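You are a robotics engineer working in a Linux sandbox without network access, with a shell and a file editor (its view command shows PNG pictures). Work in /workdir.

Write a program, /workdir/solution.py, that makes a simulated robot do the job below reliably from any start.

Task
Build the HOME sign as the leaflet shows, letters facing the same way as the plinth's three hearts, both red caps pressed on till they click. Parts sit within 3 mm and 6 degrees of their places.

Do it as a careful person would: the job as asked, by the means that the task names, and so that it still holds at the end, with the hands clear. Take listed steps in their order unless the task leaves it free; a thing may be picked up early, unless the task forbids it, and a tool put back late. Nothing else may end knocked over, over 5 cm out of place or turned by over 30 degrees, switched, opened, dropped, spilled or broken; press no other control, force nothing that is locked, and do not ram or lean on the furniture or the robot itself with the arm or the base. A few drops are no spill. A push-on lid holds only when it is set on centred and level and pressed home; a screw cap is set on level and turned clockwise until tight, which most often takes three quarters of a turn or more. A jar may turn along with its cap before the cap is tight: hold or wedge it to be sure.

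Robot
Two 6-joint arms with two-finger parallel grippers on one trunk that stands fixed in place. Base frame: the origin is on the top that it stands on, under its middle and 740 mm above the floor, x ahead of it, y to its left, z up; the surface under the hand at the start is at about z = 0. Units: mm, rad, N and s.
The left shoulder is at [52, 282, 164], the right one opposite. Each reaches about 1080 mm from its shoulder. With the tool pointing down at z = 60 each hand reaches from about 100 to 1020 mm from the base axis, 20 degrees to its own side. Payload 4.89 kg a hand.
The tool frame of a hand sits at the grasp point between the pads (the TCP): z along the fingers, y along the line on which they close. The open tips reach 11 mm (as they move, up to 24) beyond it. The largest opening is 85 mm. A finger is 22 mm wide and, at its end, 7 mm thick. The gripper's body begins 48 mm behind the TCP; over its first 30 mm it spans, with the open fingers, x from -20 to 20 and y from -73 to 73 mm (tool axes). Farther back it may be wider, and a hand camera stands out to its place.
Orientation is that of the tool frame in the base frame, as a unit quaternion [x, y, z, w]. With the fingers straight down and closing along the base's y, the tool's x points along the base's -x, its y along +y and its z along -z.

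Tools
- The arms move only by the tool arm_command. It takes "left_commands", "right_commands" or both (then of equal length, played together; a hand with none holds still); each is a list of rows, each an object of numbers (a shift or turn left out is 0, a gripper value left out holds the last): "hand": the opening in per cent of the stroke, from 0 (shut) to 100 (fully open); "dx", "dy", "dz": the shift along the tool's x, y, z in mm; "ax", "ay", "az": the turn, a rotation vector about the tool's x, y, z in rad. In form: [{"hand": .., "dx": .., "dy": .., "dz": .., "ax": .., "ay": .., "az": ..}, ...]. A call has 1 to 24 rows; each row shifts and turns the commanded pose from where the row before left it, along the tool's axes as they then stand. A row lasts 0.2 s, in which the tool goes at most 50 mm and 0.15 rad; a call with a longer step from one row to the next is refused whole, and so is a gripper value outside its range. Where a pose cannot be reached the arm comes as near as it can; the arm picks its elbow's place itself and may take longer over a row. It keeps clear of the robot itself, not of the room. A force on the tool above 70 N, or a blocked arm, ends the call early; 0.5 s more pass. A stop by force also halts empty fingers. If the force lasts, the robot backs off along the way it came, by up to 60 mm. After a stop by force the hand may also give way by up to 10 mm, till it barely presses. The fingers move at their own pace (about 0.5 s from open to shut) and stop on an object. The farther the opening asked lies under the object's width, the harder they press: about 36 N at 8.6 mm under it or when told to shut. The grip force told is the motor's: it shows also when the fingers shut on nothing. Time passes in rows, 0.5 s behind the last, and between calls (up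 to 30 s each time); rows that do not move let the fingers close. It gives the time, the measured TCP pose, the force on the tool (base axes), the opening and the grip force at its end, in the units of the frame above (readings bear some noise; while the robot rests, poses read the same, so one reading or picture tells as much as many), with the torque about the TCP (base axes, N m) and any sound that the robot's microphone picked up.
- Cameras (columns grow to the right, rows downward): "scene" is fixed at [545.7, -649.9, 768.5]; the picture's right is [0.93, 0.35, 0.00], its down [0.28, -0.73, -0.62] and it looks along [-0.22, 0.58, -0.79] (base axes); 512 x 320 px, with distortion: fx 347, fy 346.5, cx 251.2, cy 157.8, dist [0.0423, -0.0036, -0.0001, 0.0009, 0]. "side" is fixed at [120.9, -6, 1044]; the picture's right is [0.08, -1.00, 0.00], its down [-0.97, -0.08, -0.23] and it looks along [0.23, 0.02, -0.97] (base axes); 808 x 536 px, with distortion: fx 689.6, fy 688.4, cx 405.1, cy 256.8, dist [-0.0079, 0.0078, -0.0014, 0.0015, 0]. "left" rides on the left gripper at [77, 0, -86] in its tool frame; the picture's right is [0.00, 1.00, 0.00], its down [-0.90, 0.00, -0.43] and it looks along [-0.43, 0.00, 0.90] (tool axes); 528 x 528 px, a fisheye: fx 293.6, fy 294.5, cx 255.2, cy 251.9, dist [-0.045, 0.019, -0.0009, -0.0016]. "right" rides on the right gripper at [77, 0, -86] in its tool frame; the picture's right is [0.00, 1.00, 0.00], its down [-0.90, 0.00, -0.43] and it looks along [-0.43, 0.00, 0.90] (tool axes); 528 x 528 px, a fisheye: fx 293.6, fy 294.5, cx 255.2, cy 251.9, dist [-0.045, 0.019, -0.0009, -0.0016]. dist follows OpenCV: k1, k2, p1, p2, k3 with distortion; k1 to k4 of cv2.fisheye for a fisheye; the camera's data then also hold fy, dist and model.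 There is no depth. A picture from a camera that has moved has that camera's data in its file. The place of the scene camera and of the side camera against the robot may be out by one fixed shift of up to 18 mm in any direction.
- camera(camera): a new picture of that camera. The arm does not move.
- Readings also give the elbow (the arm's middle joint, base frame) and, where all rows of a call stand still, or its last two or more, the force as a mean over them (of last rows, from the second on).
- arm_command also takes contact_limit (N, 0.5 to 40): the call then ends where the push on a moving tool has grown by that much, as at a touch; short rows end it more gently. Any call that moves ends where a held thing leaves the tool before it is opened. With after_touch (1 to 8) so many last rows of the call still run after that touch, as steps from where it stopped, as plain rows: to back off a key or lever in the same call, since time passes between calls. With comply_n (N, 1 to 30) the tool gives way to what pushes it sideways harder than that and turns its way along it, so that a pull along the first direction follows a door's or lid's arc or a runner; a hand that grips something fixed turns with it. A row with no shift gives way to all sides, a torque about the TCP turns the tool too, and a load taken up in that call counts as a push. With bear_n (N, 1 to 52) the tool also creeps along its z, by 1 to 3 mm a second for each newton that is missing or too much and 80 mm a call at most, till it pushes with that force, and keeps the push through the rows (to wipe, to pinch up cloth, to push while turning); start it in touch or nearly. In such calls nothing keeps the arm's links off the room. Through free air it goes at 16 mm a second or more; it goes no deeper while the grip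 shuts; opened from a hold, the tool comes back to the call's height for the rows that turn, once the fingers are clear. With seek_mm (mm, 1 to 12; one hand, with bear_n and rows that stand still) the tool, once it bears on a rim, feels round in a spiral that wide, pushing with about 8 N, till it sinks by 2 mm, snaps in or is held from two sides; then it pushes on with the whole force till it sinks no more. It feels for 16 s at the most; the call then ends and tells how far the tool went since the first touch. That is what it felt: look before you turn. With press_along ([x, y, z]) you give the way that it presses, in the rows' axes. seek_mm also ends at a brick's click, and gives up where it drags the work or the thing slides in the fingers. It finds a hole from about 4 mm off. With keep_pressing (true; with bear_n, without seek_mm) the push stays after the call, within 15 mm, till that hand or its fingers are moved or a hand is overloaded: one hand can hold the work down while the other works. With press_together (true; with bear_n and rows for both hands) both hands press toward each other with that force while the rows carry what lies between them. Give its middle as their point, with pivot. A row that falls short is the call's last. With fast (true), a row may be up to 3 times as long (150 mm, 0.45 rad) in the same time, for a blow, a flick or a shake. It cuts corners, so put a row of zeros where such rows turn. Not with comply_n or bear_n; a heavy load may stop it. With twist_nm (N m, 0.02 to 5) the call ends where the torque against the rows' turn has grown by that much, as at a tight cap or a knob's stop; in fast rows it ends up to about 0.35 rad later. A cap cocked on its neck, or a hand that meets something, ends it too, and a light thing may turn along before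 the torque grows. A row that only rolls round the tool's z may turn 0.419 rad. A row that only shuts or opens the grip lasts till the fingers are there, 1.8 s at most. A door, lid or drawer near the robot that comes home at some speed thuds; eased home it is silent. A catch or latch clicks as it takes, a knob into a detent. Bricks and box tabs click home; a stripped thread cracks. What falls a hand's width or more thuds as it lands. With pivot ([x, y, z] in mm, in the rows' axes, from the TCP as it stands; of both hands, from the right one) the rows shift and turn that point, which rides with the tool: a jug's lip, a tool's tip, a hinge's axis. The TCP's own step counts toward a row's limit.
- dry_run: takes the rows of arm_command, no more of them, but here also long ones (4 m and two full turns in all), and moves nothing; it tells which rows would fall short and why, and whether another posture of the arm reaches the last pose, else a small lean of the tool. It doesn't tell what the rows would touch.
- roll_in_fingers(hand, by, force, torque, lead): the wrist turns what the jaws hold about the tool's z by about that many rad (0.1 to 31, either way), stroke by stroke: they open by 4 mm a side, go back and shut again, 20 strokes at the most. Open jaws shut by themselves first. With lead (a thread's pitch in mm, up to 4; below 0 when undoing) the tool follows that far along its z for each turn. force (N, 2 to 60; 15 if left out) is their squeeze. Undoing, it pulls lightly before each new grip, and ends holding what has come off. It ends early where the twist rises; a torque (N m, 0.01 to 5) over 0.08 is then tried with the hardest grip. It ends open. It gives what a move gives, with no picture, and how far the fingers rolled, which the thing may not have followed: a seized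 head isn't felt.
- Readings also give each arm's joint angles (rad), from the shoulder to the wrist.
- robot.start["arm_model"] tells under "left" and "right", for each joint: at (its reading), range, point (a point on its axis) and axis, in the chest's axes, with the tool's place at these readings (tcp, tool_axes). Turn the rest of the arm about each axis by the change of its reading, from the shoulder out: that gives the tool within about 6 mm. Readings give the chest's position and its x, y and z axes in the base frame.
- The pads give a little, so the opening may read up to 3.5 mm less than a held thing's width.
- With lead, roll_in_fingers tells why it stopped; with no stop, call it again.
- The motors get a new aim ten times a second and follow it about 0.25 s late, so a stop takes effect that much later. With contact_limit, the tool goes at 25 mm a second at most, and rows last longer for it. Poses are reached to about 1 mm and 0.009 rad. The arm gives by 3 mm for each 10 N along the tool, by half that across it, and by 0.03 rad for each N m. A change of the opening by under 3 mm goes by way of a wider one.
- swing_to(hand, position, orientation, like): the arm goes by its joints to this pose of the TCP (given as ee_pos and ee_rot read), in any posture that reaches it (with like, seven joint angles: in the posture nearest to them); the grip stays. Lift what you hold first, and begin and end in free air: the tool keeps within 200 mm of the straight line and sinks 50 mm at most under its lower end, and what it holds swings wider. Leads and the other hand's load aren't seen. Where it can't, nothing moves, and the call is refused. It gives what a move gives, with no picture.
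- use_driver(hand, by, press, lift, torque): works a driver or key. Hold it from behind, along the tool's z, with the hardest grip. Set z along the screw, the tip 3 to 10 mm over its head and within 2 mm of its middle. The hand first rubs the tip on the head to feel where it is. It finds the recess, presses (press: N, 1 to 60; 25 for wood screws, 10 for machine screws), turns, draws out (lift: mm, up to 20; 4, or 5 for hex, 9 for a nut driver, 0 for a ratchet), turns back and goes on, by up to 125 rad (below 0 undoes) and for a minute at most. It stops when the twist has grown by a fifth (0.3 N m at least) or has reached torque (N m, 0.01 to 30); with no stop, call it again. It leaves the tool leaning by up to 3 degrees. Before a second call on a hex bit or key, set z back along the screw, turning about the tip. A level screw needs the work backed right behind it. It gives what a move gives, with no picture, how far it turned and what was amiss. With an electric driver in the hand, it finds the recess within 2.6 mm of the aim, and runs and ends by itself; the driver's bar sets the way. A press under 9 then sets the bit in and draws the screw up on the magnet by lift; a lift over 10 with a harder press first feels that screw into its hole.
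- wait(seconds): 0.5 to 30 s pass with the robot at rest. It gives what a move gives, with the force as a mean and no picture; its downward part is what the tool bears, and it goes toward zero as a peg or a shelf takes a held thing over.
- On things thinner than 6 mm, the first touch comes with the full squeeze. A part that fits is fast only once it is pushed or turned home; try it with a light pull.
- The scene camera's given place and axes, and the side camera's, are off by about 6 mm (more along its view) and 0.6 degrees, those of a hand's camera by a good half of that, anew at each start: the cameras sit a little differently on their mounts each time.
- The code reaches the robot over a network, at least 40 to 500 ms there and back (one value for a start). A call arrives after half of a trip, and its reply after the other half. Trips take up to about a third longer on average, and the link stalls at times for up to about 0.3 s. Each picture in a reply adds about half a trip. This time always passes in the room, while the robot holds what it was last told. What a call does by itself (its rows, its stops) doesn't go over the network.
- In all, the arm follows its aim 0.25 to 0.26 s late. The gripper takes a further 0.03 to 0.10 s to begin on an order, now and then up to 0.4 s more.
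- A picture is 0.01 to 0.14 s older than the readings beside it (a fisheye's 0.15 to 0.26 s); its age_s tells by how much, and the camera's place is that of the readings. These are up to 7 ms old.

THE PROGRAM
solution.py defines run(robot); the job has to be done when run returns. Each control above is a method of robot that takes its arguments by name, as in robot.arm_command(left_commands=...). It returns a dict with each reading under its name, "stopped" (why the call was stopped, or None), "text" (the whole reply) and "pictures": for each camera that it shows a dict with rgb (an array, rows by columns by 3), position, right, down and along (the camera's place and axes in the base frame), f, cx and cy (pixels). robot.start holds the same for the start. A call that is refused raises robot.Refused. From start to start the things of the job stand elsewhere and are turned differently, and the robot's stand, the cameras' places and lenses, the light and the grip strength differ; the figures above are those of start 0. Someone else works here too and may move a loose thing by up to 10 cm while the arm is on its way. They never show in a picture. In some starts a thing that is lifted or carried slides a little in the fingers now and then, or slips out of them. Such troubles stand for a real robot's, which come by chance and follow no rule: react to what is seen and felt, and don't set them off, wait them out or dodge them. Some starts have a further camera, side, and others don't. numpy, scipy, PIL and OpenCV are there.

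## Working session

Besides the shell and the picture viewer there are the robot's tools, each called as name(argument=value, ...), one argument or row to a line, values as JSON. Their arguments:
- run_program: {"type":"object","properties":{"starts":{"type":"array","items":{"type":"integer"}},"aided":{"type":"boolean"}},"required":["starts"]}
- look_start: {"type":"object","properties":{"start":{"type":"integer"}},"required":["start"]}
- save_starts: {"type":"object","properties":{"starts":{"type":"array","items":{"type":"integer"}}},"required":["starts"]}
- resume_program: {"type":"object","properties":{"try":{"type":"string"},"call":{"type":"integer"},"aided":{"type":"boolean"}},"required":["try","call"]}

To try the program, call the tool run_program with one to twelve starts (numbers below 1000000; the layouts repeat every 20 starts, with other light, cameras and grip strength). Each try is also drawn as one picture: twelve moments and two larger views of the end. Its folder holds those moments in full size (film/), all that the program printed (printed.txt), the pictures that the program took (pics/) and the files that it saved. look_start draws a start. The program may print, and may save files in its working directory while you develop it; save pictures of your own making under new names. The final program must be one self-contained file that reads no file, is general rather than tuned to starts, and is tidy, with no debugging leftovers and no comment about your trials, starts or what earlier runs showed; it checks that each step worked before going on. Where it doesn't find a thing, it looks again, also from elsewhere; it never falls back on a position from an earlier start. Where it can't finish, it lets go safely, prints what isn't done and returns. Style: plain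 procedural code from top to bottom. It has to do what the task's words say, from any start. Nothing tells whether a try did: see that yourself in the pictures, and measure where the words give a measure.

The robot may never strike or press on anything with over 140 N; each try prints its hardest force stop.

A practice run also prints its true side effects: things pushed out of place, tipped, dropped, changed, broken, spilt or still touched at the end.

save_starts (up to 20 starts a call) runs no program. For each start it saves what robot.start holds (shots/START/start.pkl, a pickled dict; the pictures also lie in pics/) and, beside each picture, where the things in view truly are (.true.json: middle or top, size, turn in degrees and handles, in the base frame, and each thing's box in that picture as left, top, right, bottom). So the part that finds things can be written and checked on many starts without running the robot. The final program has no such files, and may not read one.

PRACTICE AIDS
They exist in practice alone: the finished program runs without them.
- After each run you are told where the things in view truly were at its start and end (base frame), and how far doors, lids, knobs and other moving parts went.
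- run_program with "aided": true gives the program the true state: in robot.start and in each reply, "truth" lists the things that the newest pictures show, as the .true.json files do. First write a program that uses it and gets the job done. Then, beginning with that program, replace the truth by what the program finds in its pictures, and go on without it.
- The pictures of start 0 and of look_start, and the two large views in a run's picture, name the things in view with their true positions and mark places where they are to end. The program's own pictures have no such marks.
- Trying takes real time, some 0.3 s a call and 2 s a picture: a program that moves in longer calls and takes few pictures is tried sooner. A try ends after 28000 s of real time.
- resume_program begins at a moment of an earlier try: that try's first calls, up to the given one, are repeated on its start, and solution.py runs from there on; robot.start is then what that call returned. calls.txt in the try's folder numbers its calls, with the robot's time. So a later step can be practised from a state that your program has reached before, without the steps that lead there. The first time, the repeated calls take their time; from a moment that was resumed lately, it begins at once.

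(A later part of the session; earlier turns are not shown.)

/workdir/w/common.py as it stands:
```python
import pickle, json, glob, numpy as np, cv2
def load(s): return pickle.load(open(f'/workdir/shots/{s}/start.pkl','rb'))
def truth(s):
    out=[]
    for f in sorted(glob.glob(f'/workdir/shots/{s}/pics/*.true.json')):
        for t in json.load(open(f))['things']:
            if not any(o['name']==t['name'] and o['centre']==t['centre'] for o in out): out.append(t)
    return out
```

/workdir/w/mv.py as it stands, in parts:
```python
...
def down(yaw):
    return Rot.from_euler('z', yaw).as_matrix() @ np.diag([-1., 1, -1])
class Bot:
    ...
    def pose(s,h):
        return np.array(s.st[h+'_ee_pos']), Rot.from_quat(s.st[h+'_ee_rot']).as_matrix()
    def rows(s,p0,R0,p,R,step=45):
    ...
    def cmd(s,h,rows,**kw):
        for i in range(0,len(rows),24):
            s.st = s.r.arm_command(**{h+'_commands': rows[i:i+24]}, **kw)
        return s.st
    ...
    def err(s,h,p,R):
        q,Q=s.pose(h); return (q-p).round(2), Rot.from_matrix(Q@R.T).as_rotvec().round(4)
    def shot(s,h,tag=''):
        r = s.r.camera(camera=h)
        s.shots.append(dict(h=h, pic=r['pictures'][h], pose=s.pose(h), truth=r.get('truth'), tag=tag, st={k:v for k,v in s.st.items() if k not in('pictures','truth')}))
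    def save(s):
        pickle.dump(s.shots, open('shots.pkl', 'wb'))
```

View /workdir/w/a.png

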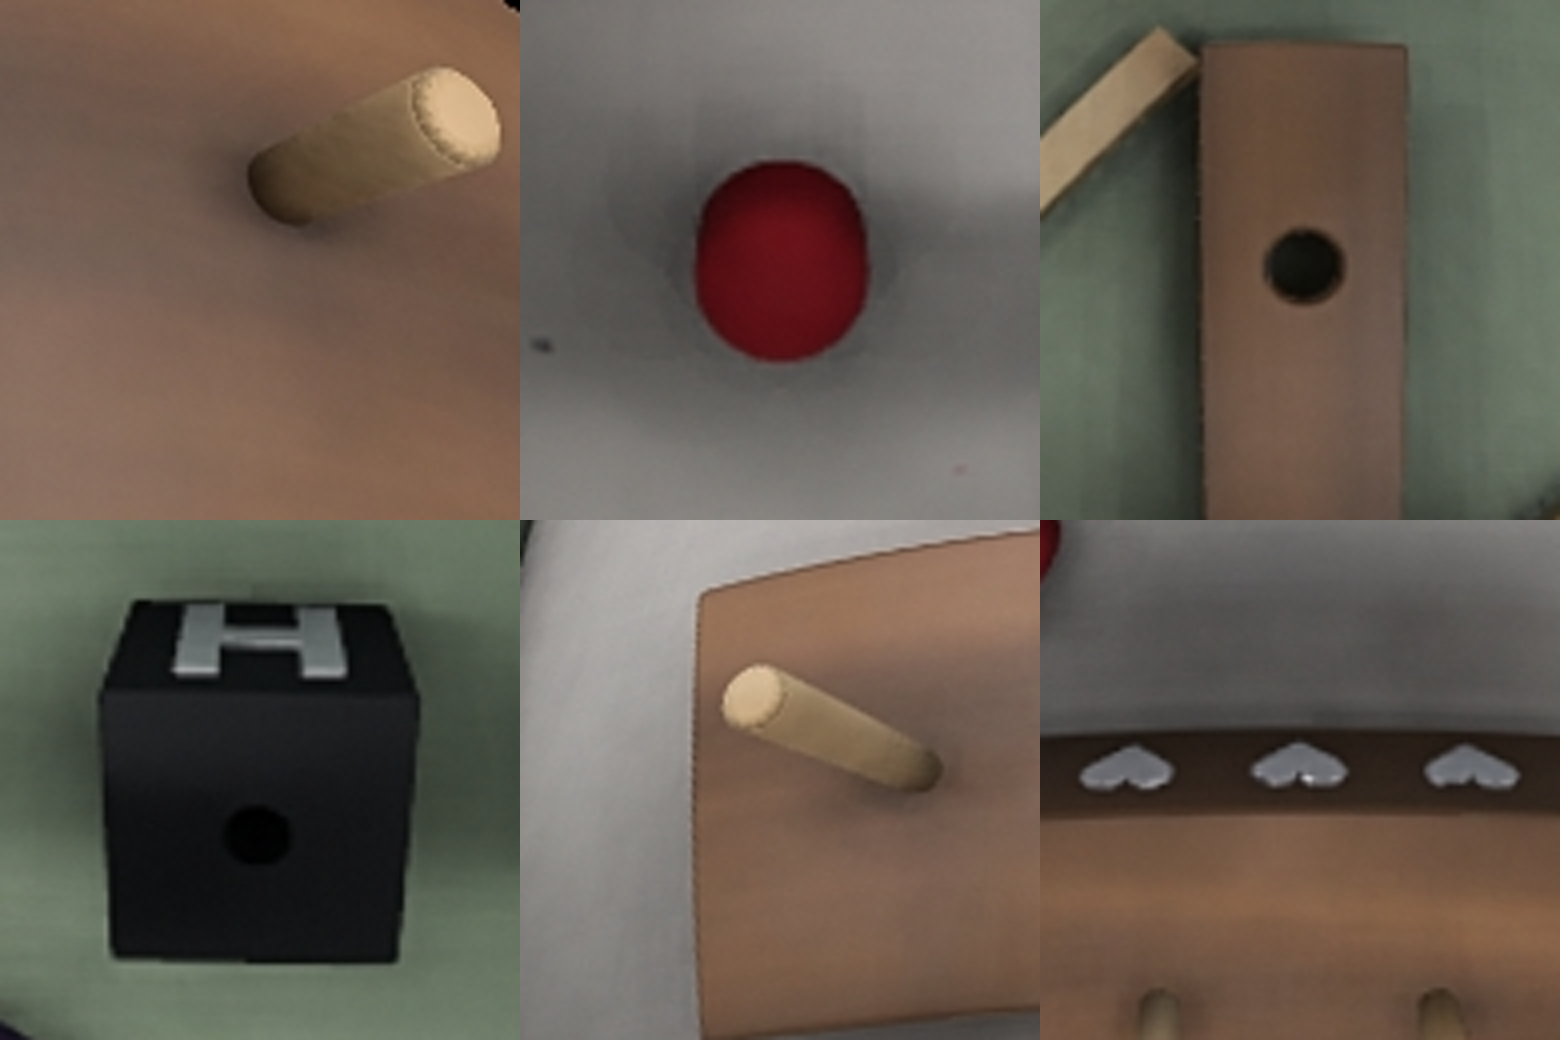

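```bash
cd /workdir/w; cat > meas.py <<'E'
from common import *
from scipy.spatial.transform import Rotation as Rot
from scipy.optimize import least_squares
np.set_printoptions(suppress=True,linewidth=200,precision=3)
S=pickle.load(open('../runs/004_start0/shots.pkl','rb'))
def cam(s,m):
    c=s['pic']; C=np.array([c['right'],c['down'],c['along']]).T
    return C@Rot.from_rotvec(m[3:]).as_matrix(), c['position']+C@m[:3]
def proj(s,m,P,k=None):
    c=s['pic']; R,p=cam(s,m); X=(P-p)@R
    r=np.hypot(X[:,0],X[:,1]); th=np.arctan2(r,X[:,2]); d=c['dist']; t2=th*th
    td=th*(1+t2*(d[0]+t2*(d[1]+t2*(d[2]+t2*d[3]))))/np.maximum(r,1e-9)
    return np.c_[c['f']*X[:,0]*td+c['cx'],c['fy']*X[:,1]*td+c['cy']]
def box(h,c0,eye,step=5):
    P=[];T=[]
    e=eye-c0
    for a in range(3):
        b,c=(a+1)%3,(a+2)%3
        for sb in(-1,1):
            for sc in(-1,1):
                P.append((a,b,c,sb,sc,sb*e[b]>h[b],sc*e[c]>h[c]))
    return [q[:5] for q in P if q[5] or q[6]]
par=dict(m0=0,m1=0,m2=0,m3=0,m4=0,m5=0,px=315,py=-43,pyaw=-np.pi/2,L=120,W=42.5,H=30,Z0=0,d0=-75,d1=-25,d2=25,d3=75,dy=0,dr=4,t0=99,t1=58,tr=3.3,
  bx=477,by=31,byaw=np.radians(43),bz=22,B=22,BH=22,bh=4.8,rx=379,ry=-346,ryaw=np.radians(37),rz=19,RL=108,RW=13,RH=6,rh=5,rd=75,cx=427,cy=-69,cr=10.5,ch=21,cd=10)
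names=list(par); x0=np.array([par[k] for k in names],float)
def Rz(a): return Rot.from_euler('z',a).as_matrix()
def model(q,s,q0):
    # q0 fixes the topology
    out=[]
    eye=cam(s,np.array([q0['m%d'%i] for i in range(6)]))[1]
    def addbox(tag,fc,fh,fy,n):
        R0=Rz(fy(q0)); e=R0.T@(eye-fc(q0)); h=fh(q); R=Rz(fy(q))
        for a,b,c,sb,sc in box(fh(q0),np.zeros(3),e):
            k=n[a]; P=np.zeros((k,3)); P[:,a]=np.linspace(-.88,.88,k)*h[a]; P[:,b]=sb*h[b]; P[:,c]=sc*h[c]
            T=np.zeros((k,3)); T[:,a]=1
            out.append((tag,P@R.T+fc(q),T@R.T))
    def circ(tag,c,r,n=16):
        a=np.arange(n)*2*np.pi/n
        out.append((tag,c+r*np.c_[np.cos(a),np.sin(a),0*a],np.c_[-np.sin(a),np.cos(a),0*a]))
    if s['tag']=='plinth':
        addbox('pl',lambda q:np.array([q['px'],q['py'],(q['H']+q['Z0'])/2]),lambda q:np.array([q['L'],q['W'],(q['H']-q['Z0'])/2]),lambda q:q['pyaw'],(40,15,4))
        for i in range(4):
            c=np.array([q['px'],q['py'],0])+Rz(q['pyaw'])@[q['d%d'%i],q['dy'],0]
            t='t0' if i in(0,3) else 't1'
            u=(c-eye)*[1,1,0]; u/=np.linalg.norm(u); v=np.array([-u[1],u[0],0])
            zz=np.linspace(38,par[t]-4,10 if t=='t0' else 5)
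            for sg in(-1,1): out.append(('dowel',c+sg*q['dr']*v+zz[:,None]*[0,0,1],np.tile([0,0,1.],(len(zz),1))))
            a=np.linspace(-.9,.9,7)
            out.append(('tip',c+[0,0,q[t]]+3.3*(np.cos(a)[:,None]*u+np.sin(a)[:,None]*v),-np.sin(a)[:,None]*u+np.cos(a)[:,None]*v))
    if s['tag']=='blue':
        addbox('blk',lambda q:np.array([q['bx'],q['by'],q['bz']]),lambda q:np.array([q['B'],q['B'],q['BH']]),lambda q:q['byaw'],(12,12,8))
        circ('bhole',np.array([q['bx'],q['by'],q['bz']+q['BH']]),q['bh'])
    if s['tag']=='rail':
        addbox('rail',lambda q:np.array([q['rx'],q['ry'],q['rz']]),lambda q:np.array([q['RL'],q['RW'],q['RH']]),lambda q:q['ryaw'],(40,6,2))
        for sg in(-1,1): circ('rhole',np.array([q['rx'],q['ry'],q['rz']+q['RH']])+Rz(q['ryaw'])@[sg*q['rd'],0,0],q['rh'])
    return sum([[t]*len(P) for t,P,T in out],[]),np.vstack([P for t,P,T in out]),np.vstack([T for t,P,T in out])
S=[s for s in S if s['tag']!='cap']
x=x0.copy()
for rng in (10,7,4,3,2,2,2):
    q0=dict(zip(names,x)); obs=[]
    for s in S:
        tags,P,T=model(q0,s,q0); uv=proj(s,x[:6],P); t=proj(s,x[:6],P+.5*T)-uv; t/=np.linalg.norm(t,axis=1)[:,None]; n=np.c_[-t[:,1],t[:,0]]
        o=np.arange(-rng-1,rng+1.01,.25); g=uv[:,None]+o[None,:,None]*n[:,None]
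        img=cv2.GaussianBlur(s['pic']['rgb'].astype(np.float32),(0,0),.6)
        pr=cv2.remap(img,g[...,0].astype(np.float32),g[...,1].astype(np.float32),cv2.INTER_CUBIC)
        gr=np.linalg.norm(pr[:,4:]-pr[:,:-4],axis=2); oo=o[2:-2]
        k=np.argmax(gr*np.exp(-.5*(oo/rng)**2),1); i=np.arange(len(k))
        for _ in range(4): k=np.clip(k,1,len(oo)-2); k=k+(gr[i,k+1]>gr[i,k]).astype(int)-(gr[i,k-1]>gr[i,k])
        ok=(k>1)&(k<len(oo)-2); k=np.clip(k,2,len(oo)-3)
        a,b,c=gr[i,k-2],gr[i,k],gr[i,k+2]; d=oo[k]+.5*np.clip(.5*(a-c)/np.minimum(a-2*b+c,-1e-6),-1,1)
        ok&=(b>8)&(uv[:,1]>3)&(np.hypot(uv[:,0]-264,uv[:,1]-264)<290)&(uv[:,0]>3)&(uv[:,0]<524)&((uv[:,1]<290)|((abs(uv[:,0]-253)<85)&(uv[:,1]<410)))
        obs.append((uv+d[:,None]*n,n,ok,np.array(tags)))
    def res(x,parts=False):
        q=dict(zip(names,x)); r=[]
        for s,(u,n,ok,_) in zip(S,obs):
            r.append((((proj(s,x[:6],model(q,s,q0)[1])-u)*n).sum(1))[ok])
        return r if parts else np.r_[np.concatenate(r),(x-x0)*.01]
    x=least_squares(res,x,loss='cauchy',f_scale=max(.4,rng/6),x_scale='jac',max_nfev=6).x
    r=res(x,True); print(rng,np.median(abs(np.concatenate(r))))
print({k:round(float(v),4) for k,v in zip(names,x)})
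print([round(float(np.median(abs(a))),2) for a in r])
tags=np.concatenate([o[3][o[2]] for o in obs]); r=np.concatenate(r)
for t in set(tags): print(t,np.median(abs(r[tags==t])).round(2),(tags==t).sum())
E
time python3 meas.py
```

```text
10 0.774904096510675
7 0.6020052758181056
4 0.3642354994408369
3 0.3020407879412496
2 0.20875945391930922
2 0.19683332418911648
2 0.19765532328737476
{'m0': 2.6053, 'm1': 0.4493, 'm2': -1.5771, 'm3': -0.0025, 'm4': 0.0066, 'm5': 0.0056, 'px': 314.8363, 'py': -43.1771, 'pyaw': -1.5748, 'L': 119.7929, 'W': 42.3109, 'H': 33.1864, 'Z0': 3.7285, 'd0': -78.1912, 'd1': -18.4015, 'd2': 25.9323, 'd3': 77.8869, 'dy': -0.0444, 'dr': 3.9593, 't0': 99.0416, 't1': 64.1635, 'tr': 3.3, 'bx': 477.124, 'by': 30.9115, 'byaw': 0.7467, 'bz': 22.0803, 'B': 21.7917, 'BH': 21.7228, 'bh': 4.76, 'rx': 378.9583, 'ry': -345.4007, 'ryaw': 0.6442, 'rz': 24.5624, 'RL': 107.8645, 'RW': 12.8373, 'RH': 0.0028, 'rh': 4.9267, 'rd': 78.0777, 'cx': 427.0, 'cy': -69.0, 'cr': 10.5, 'ch': 21.0, 'cd': 10.0}
[0.22, 0.2, 0.21, 0.38, 0.31, 0.16, 0.22, 0.22, 0.25, 0.17, 0.14, 0.19, 0.4, 0.18, 0.14, 0.12, 0.18, 0.13]
rhole 0.17 128
pl 0.21 1348
blk 0.19 336
bhole 0.2 64
tip 0.28 189
rail 0.14 475
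dowel 0.21 451
real	0m16.211s
user	0m18.713s
sys	0m0.746s
```

```bash
cd /workdir/w; sed -i 's/H=30,Z0=0,d0=-75,d1=-25,d2=25,d3=75/H=33,Z0=0,d0=-78,d1=-26,d2=26,d3=78/; s/t1=58/t1=63/; s/m0=0,m1=0,m2=0,m3=0,m4=0,m5=0/m0=2.6,m1=.45,m2=-1.5,m3=-.0025,m4=.0066,m5=.0056/; s/rd=75/rd=78/; s/(10,7,4,3,2,2,2)/(4,3,2,2,2)/' meas.py; cat >> meas.py <<'E'
ims=[]
q=dict(zip(names,x))
for j in (5,2,11):
    s=S[j]; im=cv2.resize(s['pic']['rgb'][...,::-1],None,fx=3,fy=3,interpolation=cv2.INTER_CUBIC)
    for u in proj(s,x[:6],model(q,s,q)[1]): cv2.circle(im,(int((u[0]*3+1)*16),int((u[1]*3+1)*16)),20,(0,255,0),-1,cv2.LINE_AA,4)
    ims.append(im[380:900,250:1300] if j!=11 else im[560:1080,250:1300])
cv2.imwrite('a.png',np.vstack(ims[:2]))
# cap outline profile
S=[s for s in pickle.load(open('../runs/004_start0/shots.pkl','rb')) if s['tag']=='cap']
def capfit(p):
    r=[]
    for s,c in zip(S,cont):
        a=np.linspace(0,np.pi/2,12); prof=np.r_[[[p[2],0]],np.c_[p[5]+(p[2]-p[5])*np.cos(a),p[3]+(p[4]-p[3])*np.sin(a)]]
        b=np.linspace(0,2*np.pi,60); P=np.array([[p[0]+rr*np.cos(t),p[1]+rr*np.sin(t),z] for rr,z in prof for t in b])
        uv=proj(s,x[:6],P); d=np.c_[np.cos(b),np.sin(b)]
        r.append((uv@d.T).max(0)-(c@d.T).max(0))
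    return np.concatenate(r)
cont=[]
for s in S:
    im=cv2.resize(s['pic']['rgb'].astype(np.float32),None,fx=4,fy=4,interpolation=cv2.INTER_LINEAR)
    red=(im[...,0]-im[...,1])/(im.sum(2)+1)*3
    g=im[...,1]; m=((im[...,0]>1.5*g)&(im[...,0]>1.5*im[...,2])).astype(np.uint8)
    n,lab=cv2.connectedComponents(m); u=proj(s,x[:6],np.array([[427,-69,12.]]))[0]*4
    yy,xx=np.nonzero(lab==lab[int(u[1]),int(u[0])]); cont.append((np.c_[xx,yy]-1.5)/4)
f=least_squares(capfit,[427,-69,10.5,12,21,1.]); print(f.x,np.std(f.fun))
E
python3 meas.py
```

```text
4 0.23262192214138694
3 0.2195729996733724
2 0.20047110486814335
2 0.20041362709759772
2 0.20113562294877654
{'m0': 2.5435, 'm1': 0.4169, 'm2': -1.5276, 'm3': -0.0025, 'm4': 0.0069, 'm5': 0.0053, 'px': 314.8404, 'py': -43.175, 'pyaw': -1.5744, 'L': 119.7897, 'W': 42.3166, 'H': 33.138, 'Z0': 3.7286, 'd0': -78.1994, 'd1': -26.1244, 'd2': 25.9228, 'd3': 77.8719, 'dy': -0.0418, 'dr': 3.9503, 't0': 98.9891, 't1': 64.0103, 'tr': 3.3, 'bx': 477.1263, 'by': 30.9044, 'byaw': 0.7473, 'bz': 22.0241, 'B': 21.7892, 'BH': 21.7262, 'bh': 4.763, 'rx': 378.9678, 'ry': -345.4036, 'ryaw': 0.6445, 'rz': 18.7621, 'RL': 107.8629, 'RW': 12.8385, 'RH': 5.7495, 'rh': 4.9271, 'rd': 78.0825, 'cx': 427.0, 'cy': -69.0, 'cr': 10.5, 'ch': 21.0, 'cd': 10.0}
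[0.23, 0.2, 0.19, 0.37, 0.3, 0.16, 0.22, 0.19, 0.26, 0.18, 0.13, 0.18, 0.41, 0.17, 0.17, 0.14, 0.19, 0.15]
rhole 0.17 128
dowel 0.21 501
pl 0.22 1346
tip 0.28 246
blk 0.18 335
rail 0.16 459
bhole 0.2 64
[426.641 -69.452  10.824  11.018  20.49    0.474] 0.302811065316813
```

View /workdir/w/a.png

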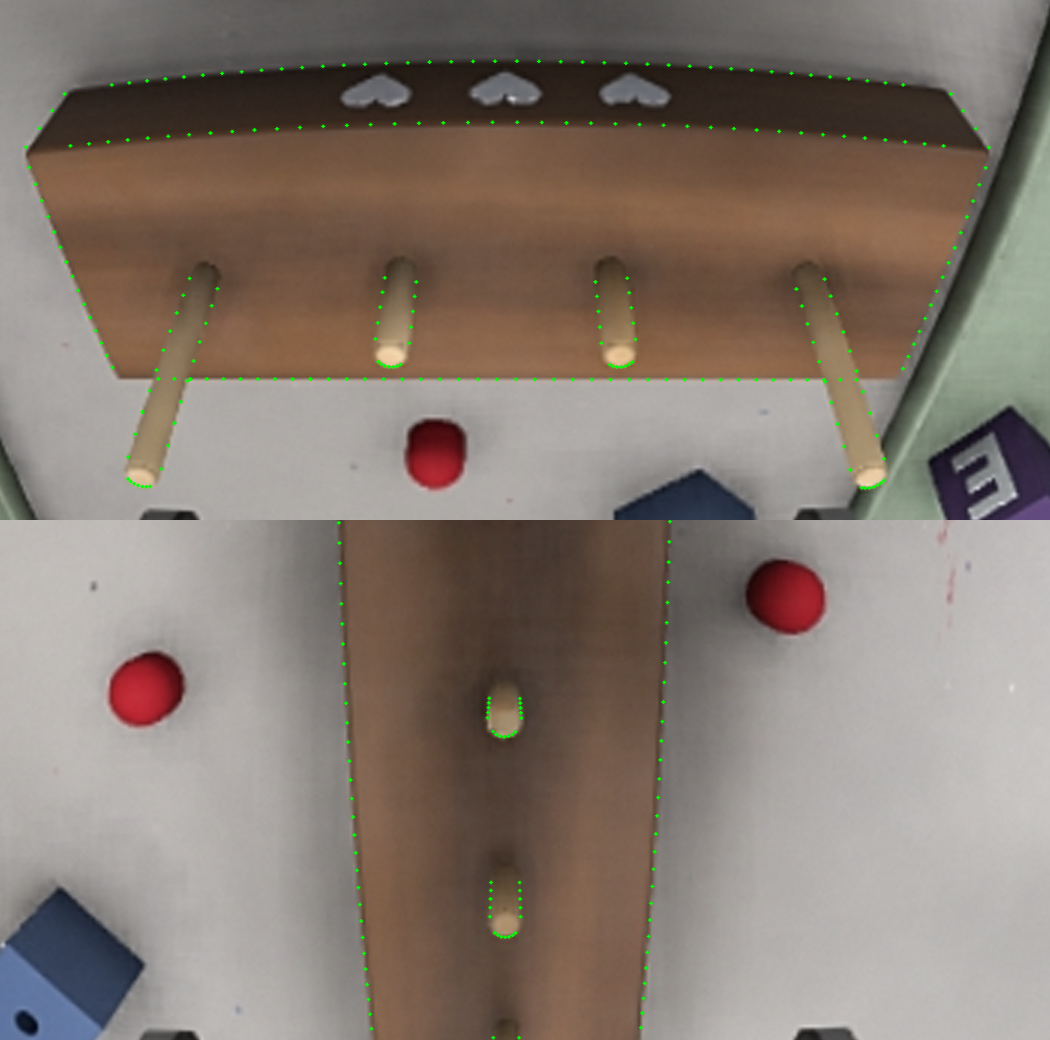

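```bash
cd /workdir; cat >> w/mv.py <<'E'
class Bot2(Bot):
    def __init__(s,robot):
        super().__init__(robot); s.aim={h:s.pose(h) for h in('left','right')}
    def go(s,h,p,R,still=1,step=45,**kw):
        p=np.array(p,float)
        s.cmd(h,s.rows(*s.aim[h],p,R,step)+[dict(dx=0)]*still,**kw)
        s.aim[h]=(p,R)
        if s.st['stopped'] or kw: s.aim[h]=s.pose(h)
        return s.st
    def hand(s,h,w):
        s.cmd(h,[dict(hand=w/85*100)]); return s.st
    def info(s,h,tag):
        st=s.st; extra=[l for l in st['text'].split('\n') if not l.startswith(('left_','right_','chest','time_s','left joints','right joints'))]
        print(tag,st['time_s'],st[h+'_ee_pos'],'err',*s.err(h,*s.aim[h]),'F',st[h+'_contact_force'],'w',st[h+'_grip_width'],st[h+'_gripper_force'],st['stopped'],extra)
E
cat > solution.py <<'E'
import sys; sys.path.insert(0,'/workdir/w')
from mv import *
def wrap(a): return (a+np.pi)%(2*np.pi)-np.pi
def run(robot):
    b=Bot2(robot)
    T={}
    for t in robot.start['truth']: T.setdefault(t['name'].split()[0] if t['name'].split()[0]!='sign' else t['name'].split()[1],[]).append(t)
    pl=np.array([314.84,-43.17,0]); py=-1.5744
    ax=np.array([np.cos(py),np.sin(py),0])
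    b.go('right',[450,-450,330],down(0))
    def turn(h,p,y0,y1):
        n=int(abs(y1-y0)/1.5)+1; p0=b.aim[h][0]
        for i in range(1,n+1): b.go(h,p0+(np.array(p)-p0)*i/n,down(y0+(y1-y0)*i/n),still=0)
    cur={'left':0,'right':0}
    def tr(h,p,y): turn(h,p,cur[h],y); cur[h]=y
    h='left'
    for name,k in (('black',-78),('white',-26),('blue',26),('purple',78)):
        t=T[name][0]; c=np.array(t['centre'],float); y=np.radians(t['yaw'])
        opts=[(wrap(y+a),wrap(py+a)) for a in(0,np.pi)]
        y0,y1=min(opts,key=lambda o:max(abs(o[0]-.3),abs(o[1]+.2)))
        tr(h,[*c[:2],170],y0); b.hand(h,62); b.go(h,[*c[:2],110],down(y0),still=2); b.shot(h,name+' over')
        b.go(h,c+[0,0,19],down(y0),still=2); b.info(h,'at'); b.shot(h,name+' at')
        b.hand(h,0); b.info(h,'grip')
        b.go(h,[*c[:2],165],down(y0)); b.info(h,'lift'); b.shot(h,name+' lift')
        d=pl+k*ax; tip=99 if abs(k)>50 else 64
        tr(h,d+[0,0,165],y1); b.go(h,d+[0,0,tip+41+8],down(y1),still=2); b.info(h,'over'); b.shot(h,name+' above')
        b.go(h,d+[0,0,33+41-2],down(y1),still=0,step=5,contact_limit=6); b.info(h,'down')
        if b.pose(h)[0][2]>80:
            b.cmd(h,[dict(dx=0)]*3,bear_n=6,seek_mm=4); b.aim[h]=b.pose(h); b.info(h,'seek')
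            b.go(h,[*b.pose(h)[0][:2],72],down(y1),still=0,step=5,contact_limit=6); b.info(h,'down')
        b.shot(h,name+' in')
        b.hand(h,62); b.info(h,'open')
        b.go(h,d+[0,0,165],down(y1),still=2); b.info(h,'up'); b.shot(h,name+' done')
    tr(h,[450,450,330],0)
    h='right'
    t=T['rail'][0]; c=np.array([378.97,-345.4,19]); y0=.6445; y1=py+np.pi
    tr(h,[*c[:2],170],y0); b.hand(h,45); b.go(h,c+[0,0,19],down(y0),still=2); b.info(h,'at'); b.shot(h,'rail at')
    b.hand(h,0); b.info(h,'grip'); b.go(h,[*c[:2],150],down(y0)); b.info(h,'lift'); b.shot(h,'rail lift')
    tr(h,pl+[0,0,150],y1); b.go(h,pl+[0,0,99+25+5],down(y1),still=2); b.info(h,'over'); b.shot(h,'rail above')
    b.go(h,pl+[0,0,77+25-2],down(y1),still=0,step=5,contact_limit=6); b.info(h,'down'); b.shot(h,'rail in')
    b.hand(h,45); b.go(h,pl+[0,0,170],down(y1),still=2); b.shot(h,'rail done')
    for t,k in zip(T['red'],(-78,78)):
        c=np.array(t['centre'],float); c[2]=0
        y0=1.57 if k>0 else 0
        tr(h,[*c[:2],170],y0); b.hand(h,45); b.go(h,c+[0,0,27],down(y0),still=2); b.info(h,'at'); b.shot(h,'cap at')
        b.hand(h,0); b.info(h,'grip'); b.go(h,[*c[:2],160],down(y0)); b.info(h,'lift'); b.shot(h,'cap lift')
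        d=pl+k*ax
        tr(h,d+[0,0,160],y1); b.go(h,d+[0,0,99+27+5],down(y1),still=2); b.info(h,'over'); b.shot(h,'cap above')
        for lim in (3,5,8,12,20):
            b.go(h,d+[0,0,89+27-10],down(y1),still=0,step=2,contact_limit=lim); b.info(h,'down %d'%lim)
            if 'click' in b.st['text']: break
        b.shot(h,'cap in')
        b.hand(h,45); b.go(h,d+[0,0,170],down(y1),still=2); b.shot(h,'cap done')
    b.go(h,pl+[-120,0,170],down(y1),still=0); tr(h,pl+[-60,0,170],0); b.go(h,pl+[-60,0,120],down(0)@Rot.from_rotvec([0,-.6,0]).as_matrix(),still=2); b.shot(h,'end'); b.go(h,pl+[-60,0,250],down(0))
    b.save()
E
```

```text
(no output)
```

run_program(
  starts=[0],
  aided=true,
)

```text
start 0: the program ran to its end; ended at 162 s after 138 calls; force stops 0; side effects: none; picture: runs/005_start0/film.png
truly, at the start (base frame, mm): sign plinth middle [315.0, -43.0, 50.0], turned -90.0 degrees; black letter block middle [346.0, 219.0, 27.0], turned -91.0 degrees; white letter block middle [355.0, 322.0, 27.0], turned 76.0 degrees; blue letter block middle [477.0, 31.0, 22.0], turned 43.0 degrees; purple letter block middle [435.0, 158.0, 27.0], turned -37.0 degrees; sign rail middle [379.0, -346.0, 19.0], turned 37.0 degrees; red dowel cap middle [427.0, -69.0, 10.0], turned -30.0 degrees; red dowel cap middle [231.0, -95.0, 10.0], turned 62.0 degrees; sign leaflet middle [639.0, -76.0, 133.0], turned -89.0 degrees; letter tray middle [361.0, 244.0, 8.0], turned -90.0 degrees
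truly, at the end (base frame, mm): sign plinth middle [314.0, -43.0, 50.0], turned -90.0 degrees; black letter block middle [315.0, 35.0, 56.0], turned -91.0 degrees; white letter block middle [315.0, -17.0, 56.0], turned -90.0 degrees; blue letter block middle [315.0, -69.0, 56.0], turned -88.0 degrees; purple letter block middle [315.0, -121.0, 56.0], turned -95.0 degrees; sign rail middle [329.0, -50.0, 91.0], turned 91.0 degrees; red dowel cap middle [490.0, 16.0, 10.0], turned 94.0 degrees; red dowel cap middle [-10.0, -37.0, 10.0], turned -155.0 degrees; letter tray middle [361.0, 244.0, 8.0], turned -90.0 degrees; sign leaflet middle [639.0, -76.0, 133.0], turned -89.0 degrees; rail tray middle [338.0, -386.0, 8.0], turned -100.0 degrees
 -0.2, 0.0] w 45.6 0.0 None []
grip 140.7 [233.2, -96.9, 29.9] err [ 2.2 -1.9  2.9] [-0.0014  0.0071  0.0036] F [-1.2, 0.0, 0.8] w 21.3 35.6 None []
lift 142.0 [230.5, -98.6, 160.9] err [-0.5 -3.6  0.9] [-0.0014  0.0071  0.0036] F [-1.1, -0.3, -0.5] w 21.3 35.5 None []
over 144.3 [314.8, -121.1, 133.6] err [0.24 0.07 2.6 ] [-0.0014  0.0071  0.0064] F [-0.4, 0.2, 0.5] w 21.3 35.1 None []
down 3 145.3 [315.2, -120.8, 132.6] err [0. 0. 0.] [0. 0. 0.] F [-0.3, -0.3, -0.2] w 21.2 36.2 stopped in row 2 (right hand): the force on the tool changed by as much as was asked; the commanded pose now lies on the row's line, as far along as the tool got ["stopped in row 2 (right hand): the force on the tool changed by as much as was asked; the commanded pose now lies on the row's line, as far along as the tool got"]
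down 5 146.4 [314.3, -121.1, 132.7] err [0. 0. 0.] [0. 0. 0.] F [-0.5, 0.4, 0.0] w 21.2 35.4 stopped in row 2 (right hand): the force on the tool changed by as much as was asked; the commanded pose now lies on the row's line, as far along as the tool got ["stopped in row 2 (right hand): the force on the tool changed by as much as was asked; the commanded pose now lies on the row's line, as far along as the tool got"]
down 8 147.4 [314.4, -121.3, 132.4] err [0. 0. 0.] [0. 0. 0.] F [0.3, -0.3, -0.2] w 21.2 36.0 stopped in row 2 (right hand): the force on the tool changed by as much as was asked; the commanded pose now lies on the row's line, as far along as the tool got ["stopped in row 2 (right hand): the force on the tool changed by as much as was asked; the commanded pose now lies on the row's line, as far along as the tool got"]
down 12 148.9 [314.3, -121.9, 131.5] err [0. 0. 0.] [0. 0. 0.] F [0.6, -0.1, 0.0] w 21.2 35.9 stopped in row 4 (right hand): the force on the tool changed by as much as was asked; the commanded pose now lies on the row's line, as far along as the tool got ["stopped in row 4 (right hand): the force on the tool changed by as much as was asked; the commanded pose now lies on the row's line, as far along as the tool got"]
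down 20 150.6 [314.6, -121.3, 130.6] err [0. 0. 0.] [0. 0. 0.] F [-0.9, 0.5, 3.9] w 21.2 35.8 stopped in row 6 (right hand): the force on the tool changed by as much as was asked; the commanded pose now lies on the row's line, as far along as the tool got ["stopped in row 6 (right hand): the force on the tool changed by as much as was asked; the commanded pose now lies on the row's line, as far along as the tool got"]
```

```bash
cd /workdir; sed 's/stopped in row \([0-9]*\) ([a-z]* hand): the force on the tool changed by as much as was asked; the commanded pose now lies on the row.s line, as far along as the tool got/TOUCH\1/g' runs/005_start0/printed.txt | cut -c1-330 | head -52; cd w;  python3 -c "
from common import *
S=pickle.load(open('../runs/005_start0/shots.pkl','rb'))
D={}
for s in S: D.setdefault(s['tag'],s)
ims=[]
for t in ['black lift','black above','white above','purple above','rail lift','rail above','rail in','cap lift','cap above']:
    im=D[t]['pic']['rgb'][60:460,:,::-1].copy(); cv2.putText(im,t,(5,25),0,.8,(0,0,255),2); ims.append(im)
cv2.imwrite('a.png',np.vstack([np.hstack(ims[3*k:3*k+3]) for k in range(3)]))"
```

```text
at 10.1 [344.5, 218.1, 45.7] err [-1.5 -0.9 -0.3] [0.0014 0.0014 0.0005] F [0.2, -0.5, -0.7] w 62.6 0.1 None []
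grip 11.7 [344.6, 218.1, 45.9] err [-1.4 -0.9 -0.1] [0.0014 0.0014 0.0005] F [-0.7, 0.7, 0.5] w 43.8 35.4 None []
lift 13.0 [345.3, 216.6, 162.3] err [-0.7 -2.4 -2.7] [0.0015 0.0042 0.0005] F [-0.6, -0.4, -0.7] w 43.8 35.3 None []
over 15.9 [314.7, 35.1, 146.2] err [-0.42  0.27 -1.8 ] [ 0.0028 -0.0028 -0.0035] F [0.5, 0.7, -0.3] w 43.8 35.7 None []
down 20.0 [315.4, 33.8, 74.5] err [0. 0. 0.] [0. 0. 0.] F [-0.5, 0.0, 0.6] w 43.8 36.0 TOUCH16 ["TOUCH16"]
open 21.3 [315.4, 33.8, 74.5] err [0. 0. 0.] [0. 0. 0.] F [-0.2, 0.1, 0.3] w 62.3 0.0 None []
up 22.8 [313.6, 34.9, 161.6] err [-1.52  0.07 -3.4 ] [-0.0028  0.0028  0.005 ] F [-0.3, 0.4, -0.7] w 62.3 0.0 None []
at 28.7 [354.9, 325.1, 45.3] err [-0.1  3.1 -0.7] [-0.0025  0.0032  0.0005] F [-0.6, -0.1, 0.2] w 62.3 0.1 None []
grip 30.3 [354.5, 324.9, 45.5] err [-0.5  2.9 -0.5] [-0.0028  0.0003  0.0005] F [-0.3, 0.2, 0.1] w 44.0 35.5 None []
lift 31.6 [352.6, 325.3, 162.5] err [-2.4  3.3 -2.5] [-0.0028  0.0003  0.0005] F [-0.3, -0.6, -0.3] w 44.0 35.3 None []
over 38.6 [315.0, -18.4, 112.3] err [ 0.07 -1.23 -0.7 ] [-0.0071  0.0014  0.0064] F [0.1, 0.4, -0.7] w 44.0 35.4 None []
down 40.1 [315.1, -16.4, 104.5] err [0. 0. 0.] [0. 0. 0.] F [-0.3, -0.3, -0.1] w 44.0 35.8 TOUCH4 ["TOUCH4"]
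seek 47.3 [315.1, -20.0, 74.7] err [0. 0. 0.] [0. 0. 0.] F [-0.8, -0.1, 0.1] w 44.0 35.1 stopped in row 3 (left hand): it sank and bears again, or is held from two sides; the commanded pose is now the measured one ['the left tool went since the first touch: [-0.1, -3.5, -29.9]', 'stopped in row 3 (left hand): it sank and bears a
down 48.4 [315.2, -20.1, 74.7] err [0. 0. 0.] [0. 0. 0.] F [-0.6, 0.8, 0.6] w 44.0 35.7 TOUCH1 ["TOUCH1"]
open 49.9 [315.2, -20.1, 74.6] err [ 0.   0.  -0.1] [0. 0. 0.] F [-0.4, 0.1, -0.3] w 62.4 0.1 None []
up 51.4 [314.4, -14.7, 164.0] err [-0.53  2.47 -1.  ] [-0.0014  0.0042  0.0036] F [-0.2, -0.2, 0.4] w 62.4 0.3 None []
at 59.8 [478.0, 31.1, 38.0] err [ 1.   0.1 -3. ] [-0.0045  0.0004 -0.0014] F [-0.3, -0.9, -0.3] w 62.4 0.0 None []
grip 61.4 [477.8, 31.6, 38.1] err [ 0.8  0.6 -2.9] [-0.0045  0.0004 -0.0014] F [-0.5, 0.2, 0.4] w 43.7 35.7 None []
lift 62.8 [475.9, 33.5, 164.8] err [-1.1  2.5 -0.2] [-0.0045  0.0004 -0.0014] F [0.2, -0.2, 0.5] w 43.7 35.1 None []
over 69.0 [314.2, -70.2, 113.4] err [-0.55 -1.03  0.4 ] [-0.0042 -0.0014  0.0008] F [0.1, 0.0, -0.7] w 43.7 36.0 None []
down 71.8 [315.3, -70.1, 72.3] err [0. 0. 0.] [0. 0. 0.] F [-0.1, 0.3, 0.1] w 43.7 36.1 TOUCH9 ["TOUCH9"]
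open 72.8 [315.3, -70.1, 72.3] err [0. 0. 0.] [0. 0. 0.] F [-0.2, 0.4, 0.3] w 62.5 0.0 None []
up 74.4 [317.9, -67.4, 167.7] err [3.15 1.77 2.7 ] [ 0.0014 -0.0014  0.0008] F [0.7, 0.3, -0.9] w 62.5 0.1 None []
at 80.2 [437.0, 160.9, 46.0] err [2.  2.9 0. ] [0.0006 0.0019 0.0004] F [0.3, -0.4, -0.6] w 62.5 0.0 None []
grip 81.7 [436.9, 160.9, 45.8] err [ 1.9  2.9 -0.2] [0.0013 0.0038 0.0004] F [-0.1, 0.3, -0.8] w 43.7 35.1 None []
lift 83.1 [433.2, 159.5, 166.0] err [-1.8  1.5  1. ] [0.0013 0.0038 0.0004] F [-0.4, 0.2, 0.0] w 43.7 35.6 None []
over 86.3 [315.5, -120.9, 149.5] err [0.94 0.27 1.5 ] [ 0.0028  0.0057 -0.0021] F [-0.1, -0.1, -0.2] w 43.7 35.6 None []
down 90.5 [313.6, -120.3, 74.2] err [0. 0. 0.] [0. 0. 0.] F [1.6, -2.9, 0.2] w 43.7 35.3 TOUCH16 ["TOUCH16"]
open 91.6 [313.1, -119.4, 74.3] err [-0.5  0.9  0.1] [0. 0. 0.] F [0.4, -0.5, 0.6] w 62.4 0.2 None []
up 93.1 [316.0, -122.4, 165.6] err [ 1.44 -1.23  0.6 ] [ 0.0028 -0.0057 -0.0021] F [0.4, 0.2, 0.2] w 62.4 0.1 None []
at 101.6 [380.6, -339.8, 36.3] err [ 1.63  5.6  -1.7 ] [-0.0032 -0.0032 -0.0016] F [-0.1, -0.1, 0.0] w 45.1 0.1 None []
grip 102.7 [381.0, -340.6, 37.0] err [ 2.03  4.8  -1.  ] [-0.0019 -0.0006 -0.0016] F [0.6, 0.2, 2.8] w 25.9 35.5 None []
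lift 104.0 [378.1, -343.4, 146.4] err [-0.87  2.   -3.6 ] [-0.0013  0.0038  0.0028] F [0.3, -0.4, -0.1] w 25.9 36.2 None []
over 108.0 [314.9, -46.7, 126.2] err [ 0.06 -3.53 -2.8 ] [-0.0028  0.      0.0008] F [0.4, 0.4, -0.3] w 25.9 35.9 None []
down 109.2 [315.6, -44.3, 123.0] err [0. 0. 0.] [0. 0. 0.] F [-0.4, 0.4, 1.4] w 25.9 36.5 TOUCH3 ["TOUCH3"]
at 118.5 [426.3, -65.8, 29.1] err [-0.7  3.2  2.1] [0.002 0.    0.   ] F [-0.2, -0.5, 0.5] w 44.9 0.0 None []
grip 120.1 [426.3, -65.9, 29.1] err [-0.7  3.1  2.1] [0.002 0.    0.   ] F [0.2, -0.5, -0.3] w 21.1 35.7 None []
lift 121.4 [428.0, -66.3, 162.3] err [1.  2.7 2.3] [0.004 0.    0.   ] F [-0.9, -0.2, -0.3] w 21.1 36.0 None []
over 126.2 [316.4, 38.0, 137.4] err [1.28 3.17 6.4 ] [ 0.0042 -0.0014 -0.0021] F [-1.6, -1.3, 10.0] w 20.7 35.7 None []
down 3 127.3 [316.6, 38.2, 137.7] err [0. 0. 0.] [0. 0. 0.] F [-0.3, -0.4, 2.2] w 20.7 36.6 TOUCH2 ["TOUCH2"]
down 5 128.4 [315.0, 38.0, 137.8] err [0. 0. 0.] [0. 0. 0.] F [0.0, -0.2, 2.0] w 20.7 35.8 TOUCH3 ["TOUCH3"]
down 8 129.5 [315.0, 38.7, 137.8] err [0. 0. 0.] [0. 0. 0.] F [0.0, 0.0, 2.6] w 20.7 35.5 TOUCH3 ["TOUCH3"]
down 12 130.9 [315.5, 38.6, 137.4] err [0. 0. 0.] [0. 0. 0.] F [0.1, -1.1, 1.6] w 20.7 35.9 TOUCH4 ["TOUCH4"]
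down 20 132.8 [315.6, 38.5, 135.5] err [0. 0. 0.] [0. 0. 0.] F [0.7, 0.2, 2.3] w 20.7 35.9 TOUCH7 ["TOUCH7"]
at 139.1 [233.2, -96.9, 30.0] err [ 2.2 -1.9  3. ] [-0.0014  0.0071  0.0036] F [0.1, -0.2, 0.0] w 45.6 0.0 None []
grip 140.7 [233.2, -96.9, 29.9] err [ 2.2 -1.9  2.9] [-0.0014  0.0071  0.0036] F [-1.2, 0.0, 0.8] w 21.3 35.6 None []
lift 142.0 [230.5, -98.6, 160.9] err [-0.5 -3.6  0.9] [-0.0014  0.0071  0.0036] F [-1.1, -0.3, -0.5] w 21.3 35.5 None []
over 144.3 [314.8, -121.1, 133.6] err [0.24 0.07 2.6 ] [-0.0014  0.0071  0.0064] F [-0.4, 0.2, 0.5] w 21.3 35.1 None []
down 3 145.3 [315.2, -120.8, 132.6] err [0. 0. 0.] [0. 0. 0.] F [-0.3, -0.3, -0.2] w 21.2 36.2 TOUCH2 ["TOUCH2"]
down 5 146.4 [314.3, -121.1, 132.7] err [0. 0. 0.] [0. 0. 0.] F [-0.5, 0.4, 0.0] w 21.2 35.4 TOUCH2 ["TOUCH2"]
down 8 147.4 [314.4, -121.3, 132.4] err [0. 0. 0.] [0. 0. 0.] F [0.3, -0.3, -0.2] w 21.2 36.0 TOUCH2 ["TOUCH2"]
down 12 148.9 [314.3, -121.9, 131.5] err [0. 0. 0.] [0. 0. 0.] F [0.6, -0.1, 0.0] w 21.2 35.9 TOUCH4 ["TOUCH4"]
```

View /workdir/w/a.png

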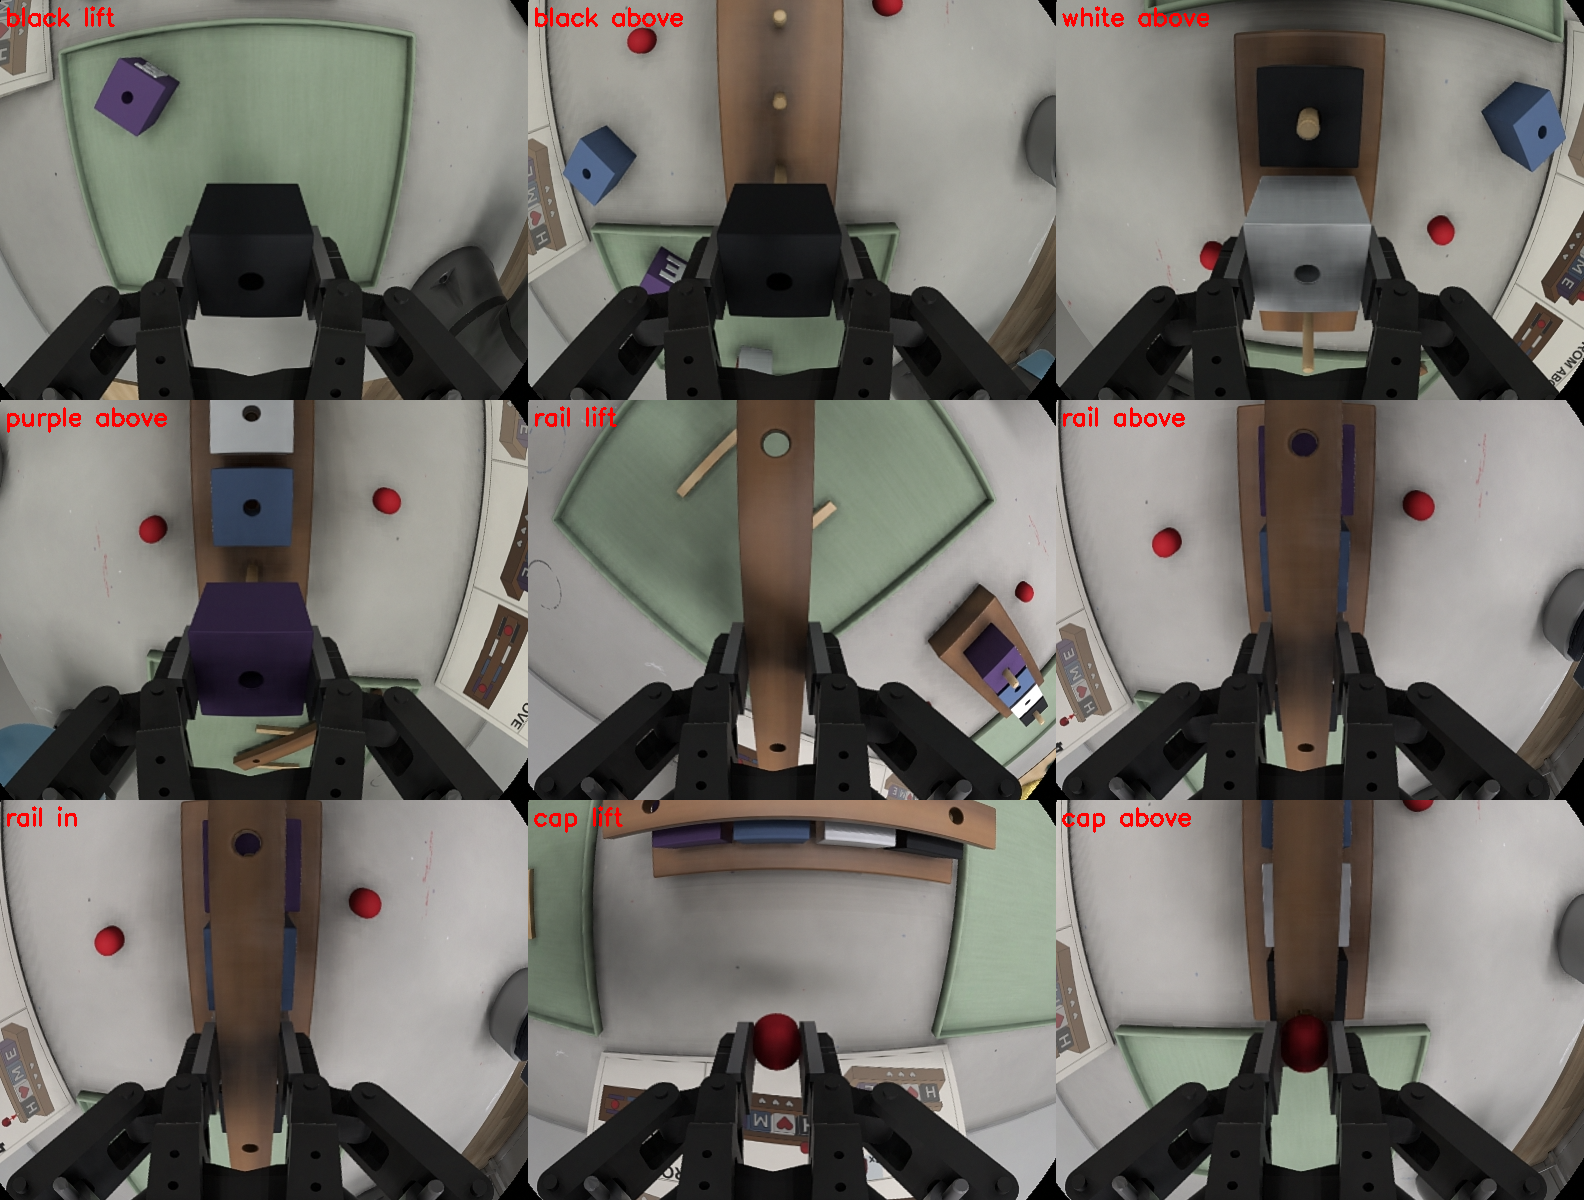

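```bash
cd /workdir; cat >> w/mv.py <<'E'
def ik(h,p,R):
    M=np.diag([1,1 if h=='left' else -1,1.]); p=M@p; R=M@R@M
    z=R[:,2]; W=p-242*z-[60,420,164]
    psi=np.arctan2(W[1],W[0])+np.arcsin(133.3/np.hypot(*W[:2]))
    hd=np.array([np.cos(psi),np.sin(psi),0]); n=np.array([-hd[1],hd[0],0])
    a=np.cross(z,n); a/=np.linalg.norm(a); w=W-99.7*a; r,zz=w@hd,w[2]
    q3=np.arccos((r*r+zz*zz-425**2-392.2**2)/(2*425*392.2)); q2=np.arctan2(r,zz)-np.arctan2(392.2*np.sin(q3),425+392.2*np.cos(q3))
    return np.array([-psi,q2,q3,q2+q3-np.arctan2(-a[2],a@hd),np.pi/2+np.arctan2(z@n,z@np.cross(n,a)),np.arctan2(np.cross(z,a)@R[:,0],-a@R[:,0])])
E
cat > solution.py <<'E'
import sys; sys.path.insert(0,'/workdir/w')
from mv import *
def run(robot):
    b=Bot2(robot); h='right'; log=[]
    def go(p,yaw,tag,**kw):
        b.go(h,p,down(yaw),**kw); q=np.delete(b.st[h+'_joint angles'],2)
        log.append(dict(tag=tag,aim=b.aim[h],pose=b.pose(h),q=q))
    c=np.array([380.,-150,220]); rng=np.random.default_rng(0)
    go(c,0,'start')
    for ax in range(3):
        for k in list(range(1,16))+list(range(14,-8,-1)):
            go(c+np.eye(3)[ax]*k*.6,0,'sweep%d'%ax)
        go(c,0,'back')
    for k in list(range(1,12))+list(range(10,-4,-1)): go(c,k*.002,'yaw')
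    for i in range(14):
        go(c+rng.uniform(-60,60,3),rng.uniform(-.5,.5),'big',step=45 if i<7 else 8)
    pickle.dump(log,open('log.pkl','wb'))
E
```

```text
(no output)
```

run_program(
  starts=[0],
)

```text
start 0: the program ran to its end; ended at 167 s after 154 calls; force stops 0; side effects: none; picture: runs/006_start0/film.png
truly, at the start (base frame, mm): sign plinth middle [315.0, -43.0, 50.0], turned -90.0 degrees; black letter block middle [346.0, 219.0, 27.0], turned -91.0 degrees; white letter block middle [355.0, 322.0, 27.0], turned 76.0 degrees; blue letter block middle [477.0, 31.0, 22.0], turned 43.0 degrees; purple letter block middle [435.0, 158.0, 27.0], turned -37.0 degrees; sign rail middle [379.0, -346.0, 19.0], turned 37.0 degrees; red dowel cap middle [427.0, -69.0, 10.0], turned -30.0 degrees; red dowel cap middle [231.0, -95.0, 10.0], turned 62.0 degrees; sign leaflet middle [639.0, -76.0, 133.0], turned -89.0 degrees; letter tray middle [361.0, 244.0, 8.0], turned -90.0 degrees
truly, at the end (base frame, mm): sign plinth middle [315.0, -43.0, 50.0], turned -90.0 degrees; black letter block middle [346.0, 219.0, 27.0], turned -91.0 degrees; white letter block middle [355.0, 322.0, 27.0], turned 76.0 degrees; blue letter block middle [477.0, 31.0, 22.0], turned 43.0 degrees; purple letter block middle [435.0, 158.0, 27.0], turned -37.0 degrees; sign rail middle [379.0, -346.0, 19.0], turned 37.0 degrees; red dowel cap middle [427.0, -69.0, 10.0], turned -30.0 degrees; red dowel cap middle [231.0, -95.0, 10.0], turned 62.0 degrees; sign leaflet middle [639.0, -76.0, 133.0], turned -89.0 degrees; rail tray middle [338.0, -386.0, 8.0], turned -100.0 degrees; letter tray middle [361.0, 244.0, 8.0], turned -90.0 degrees
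```

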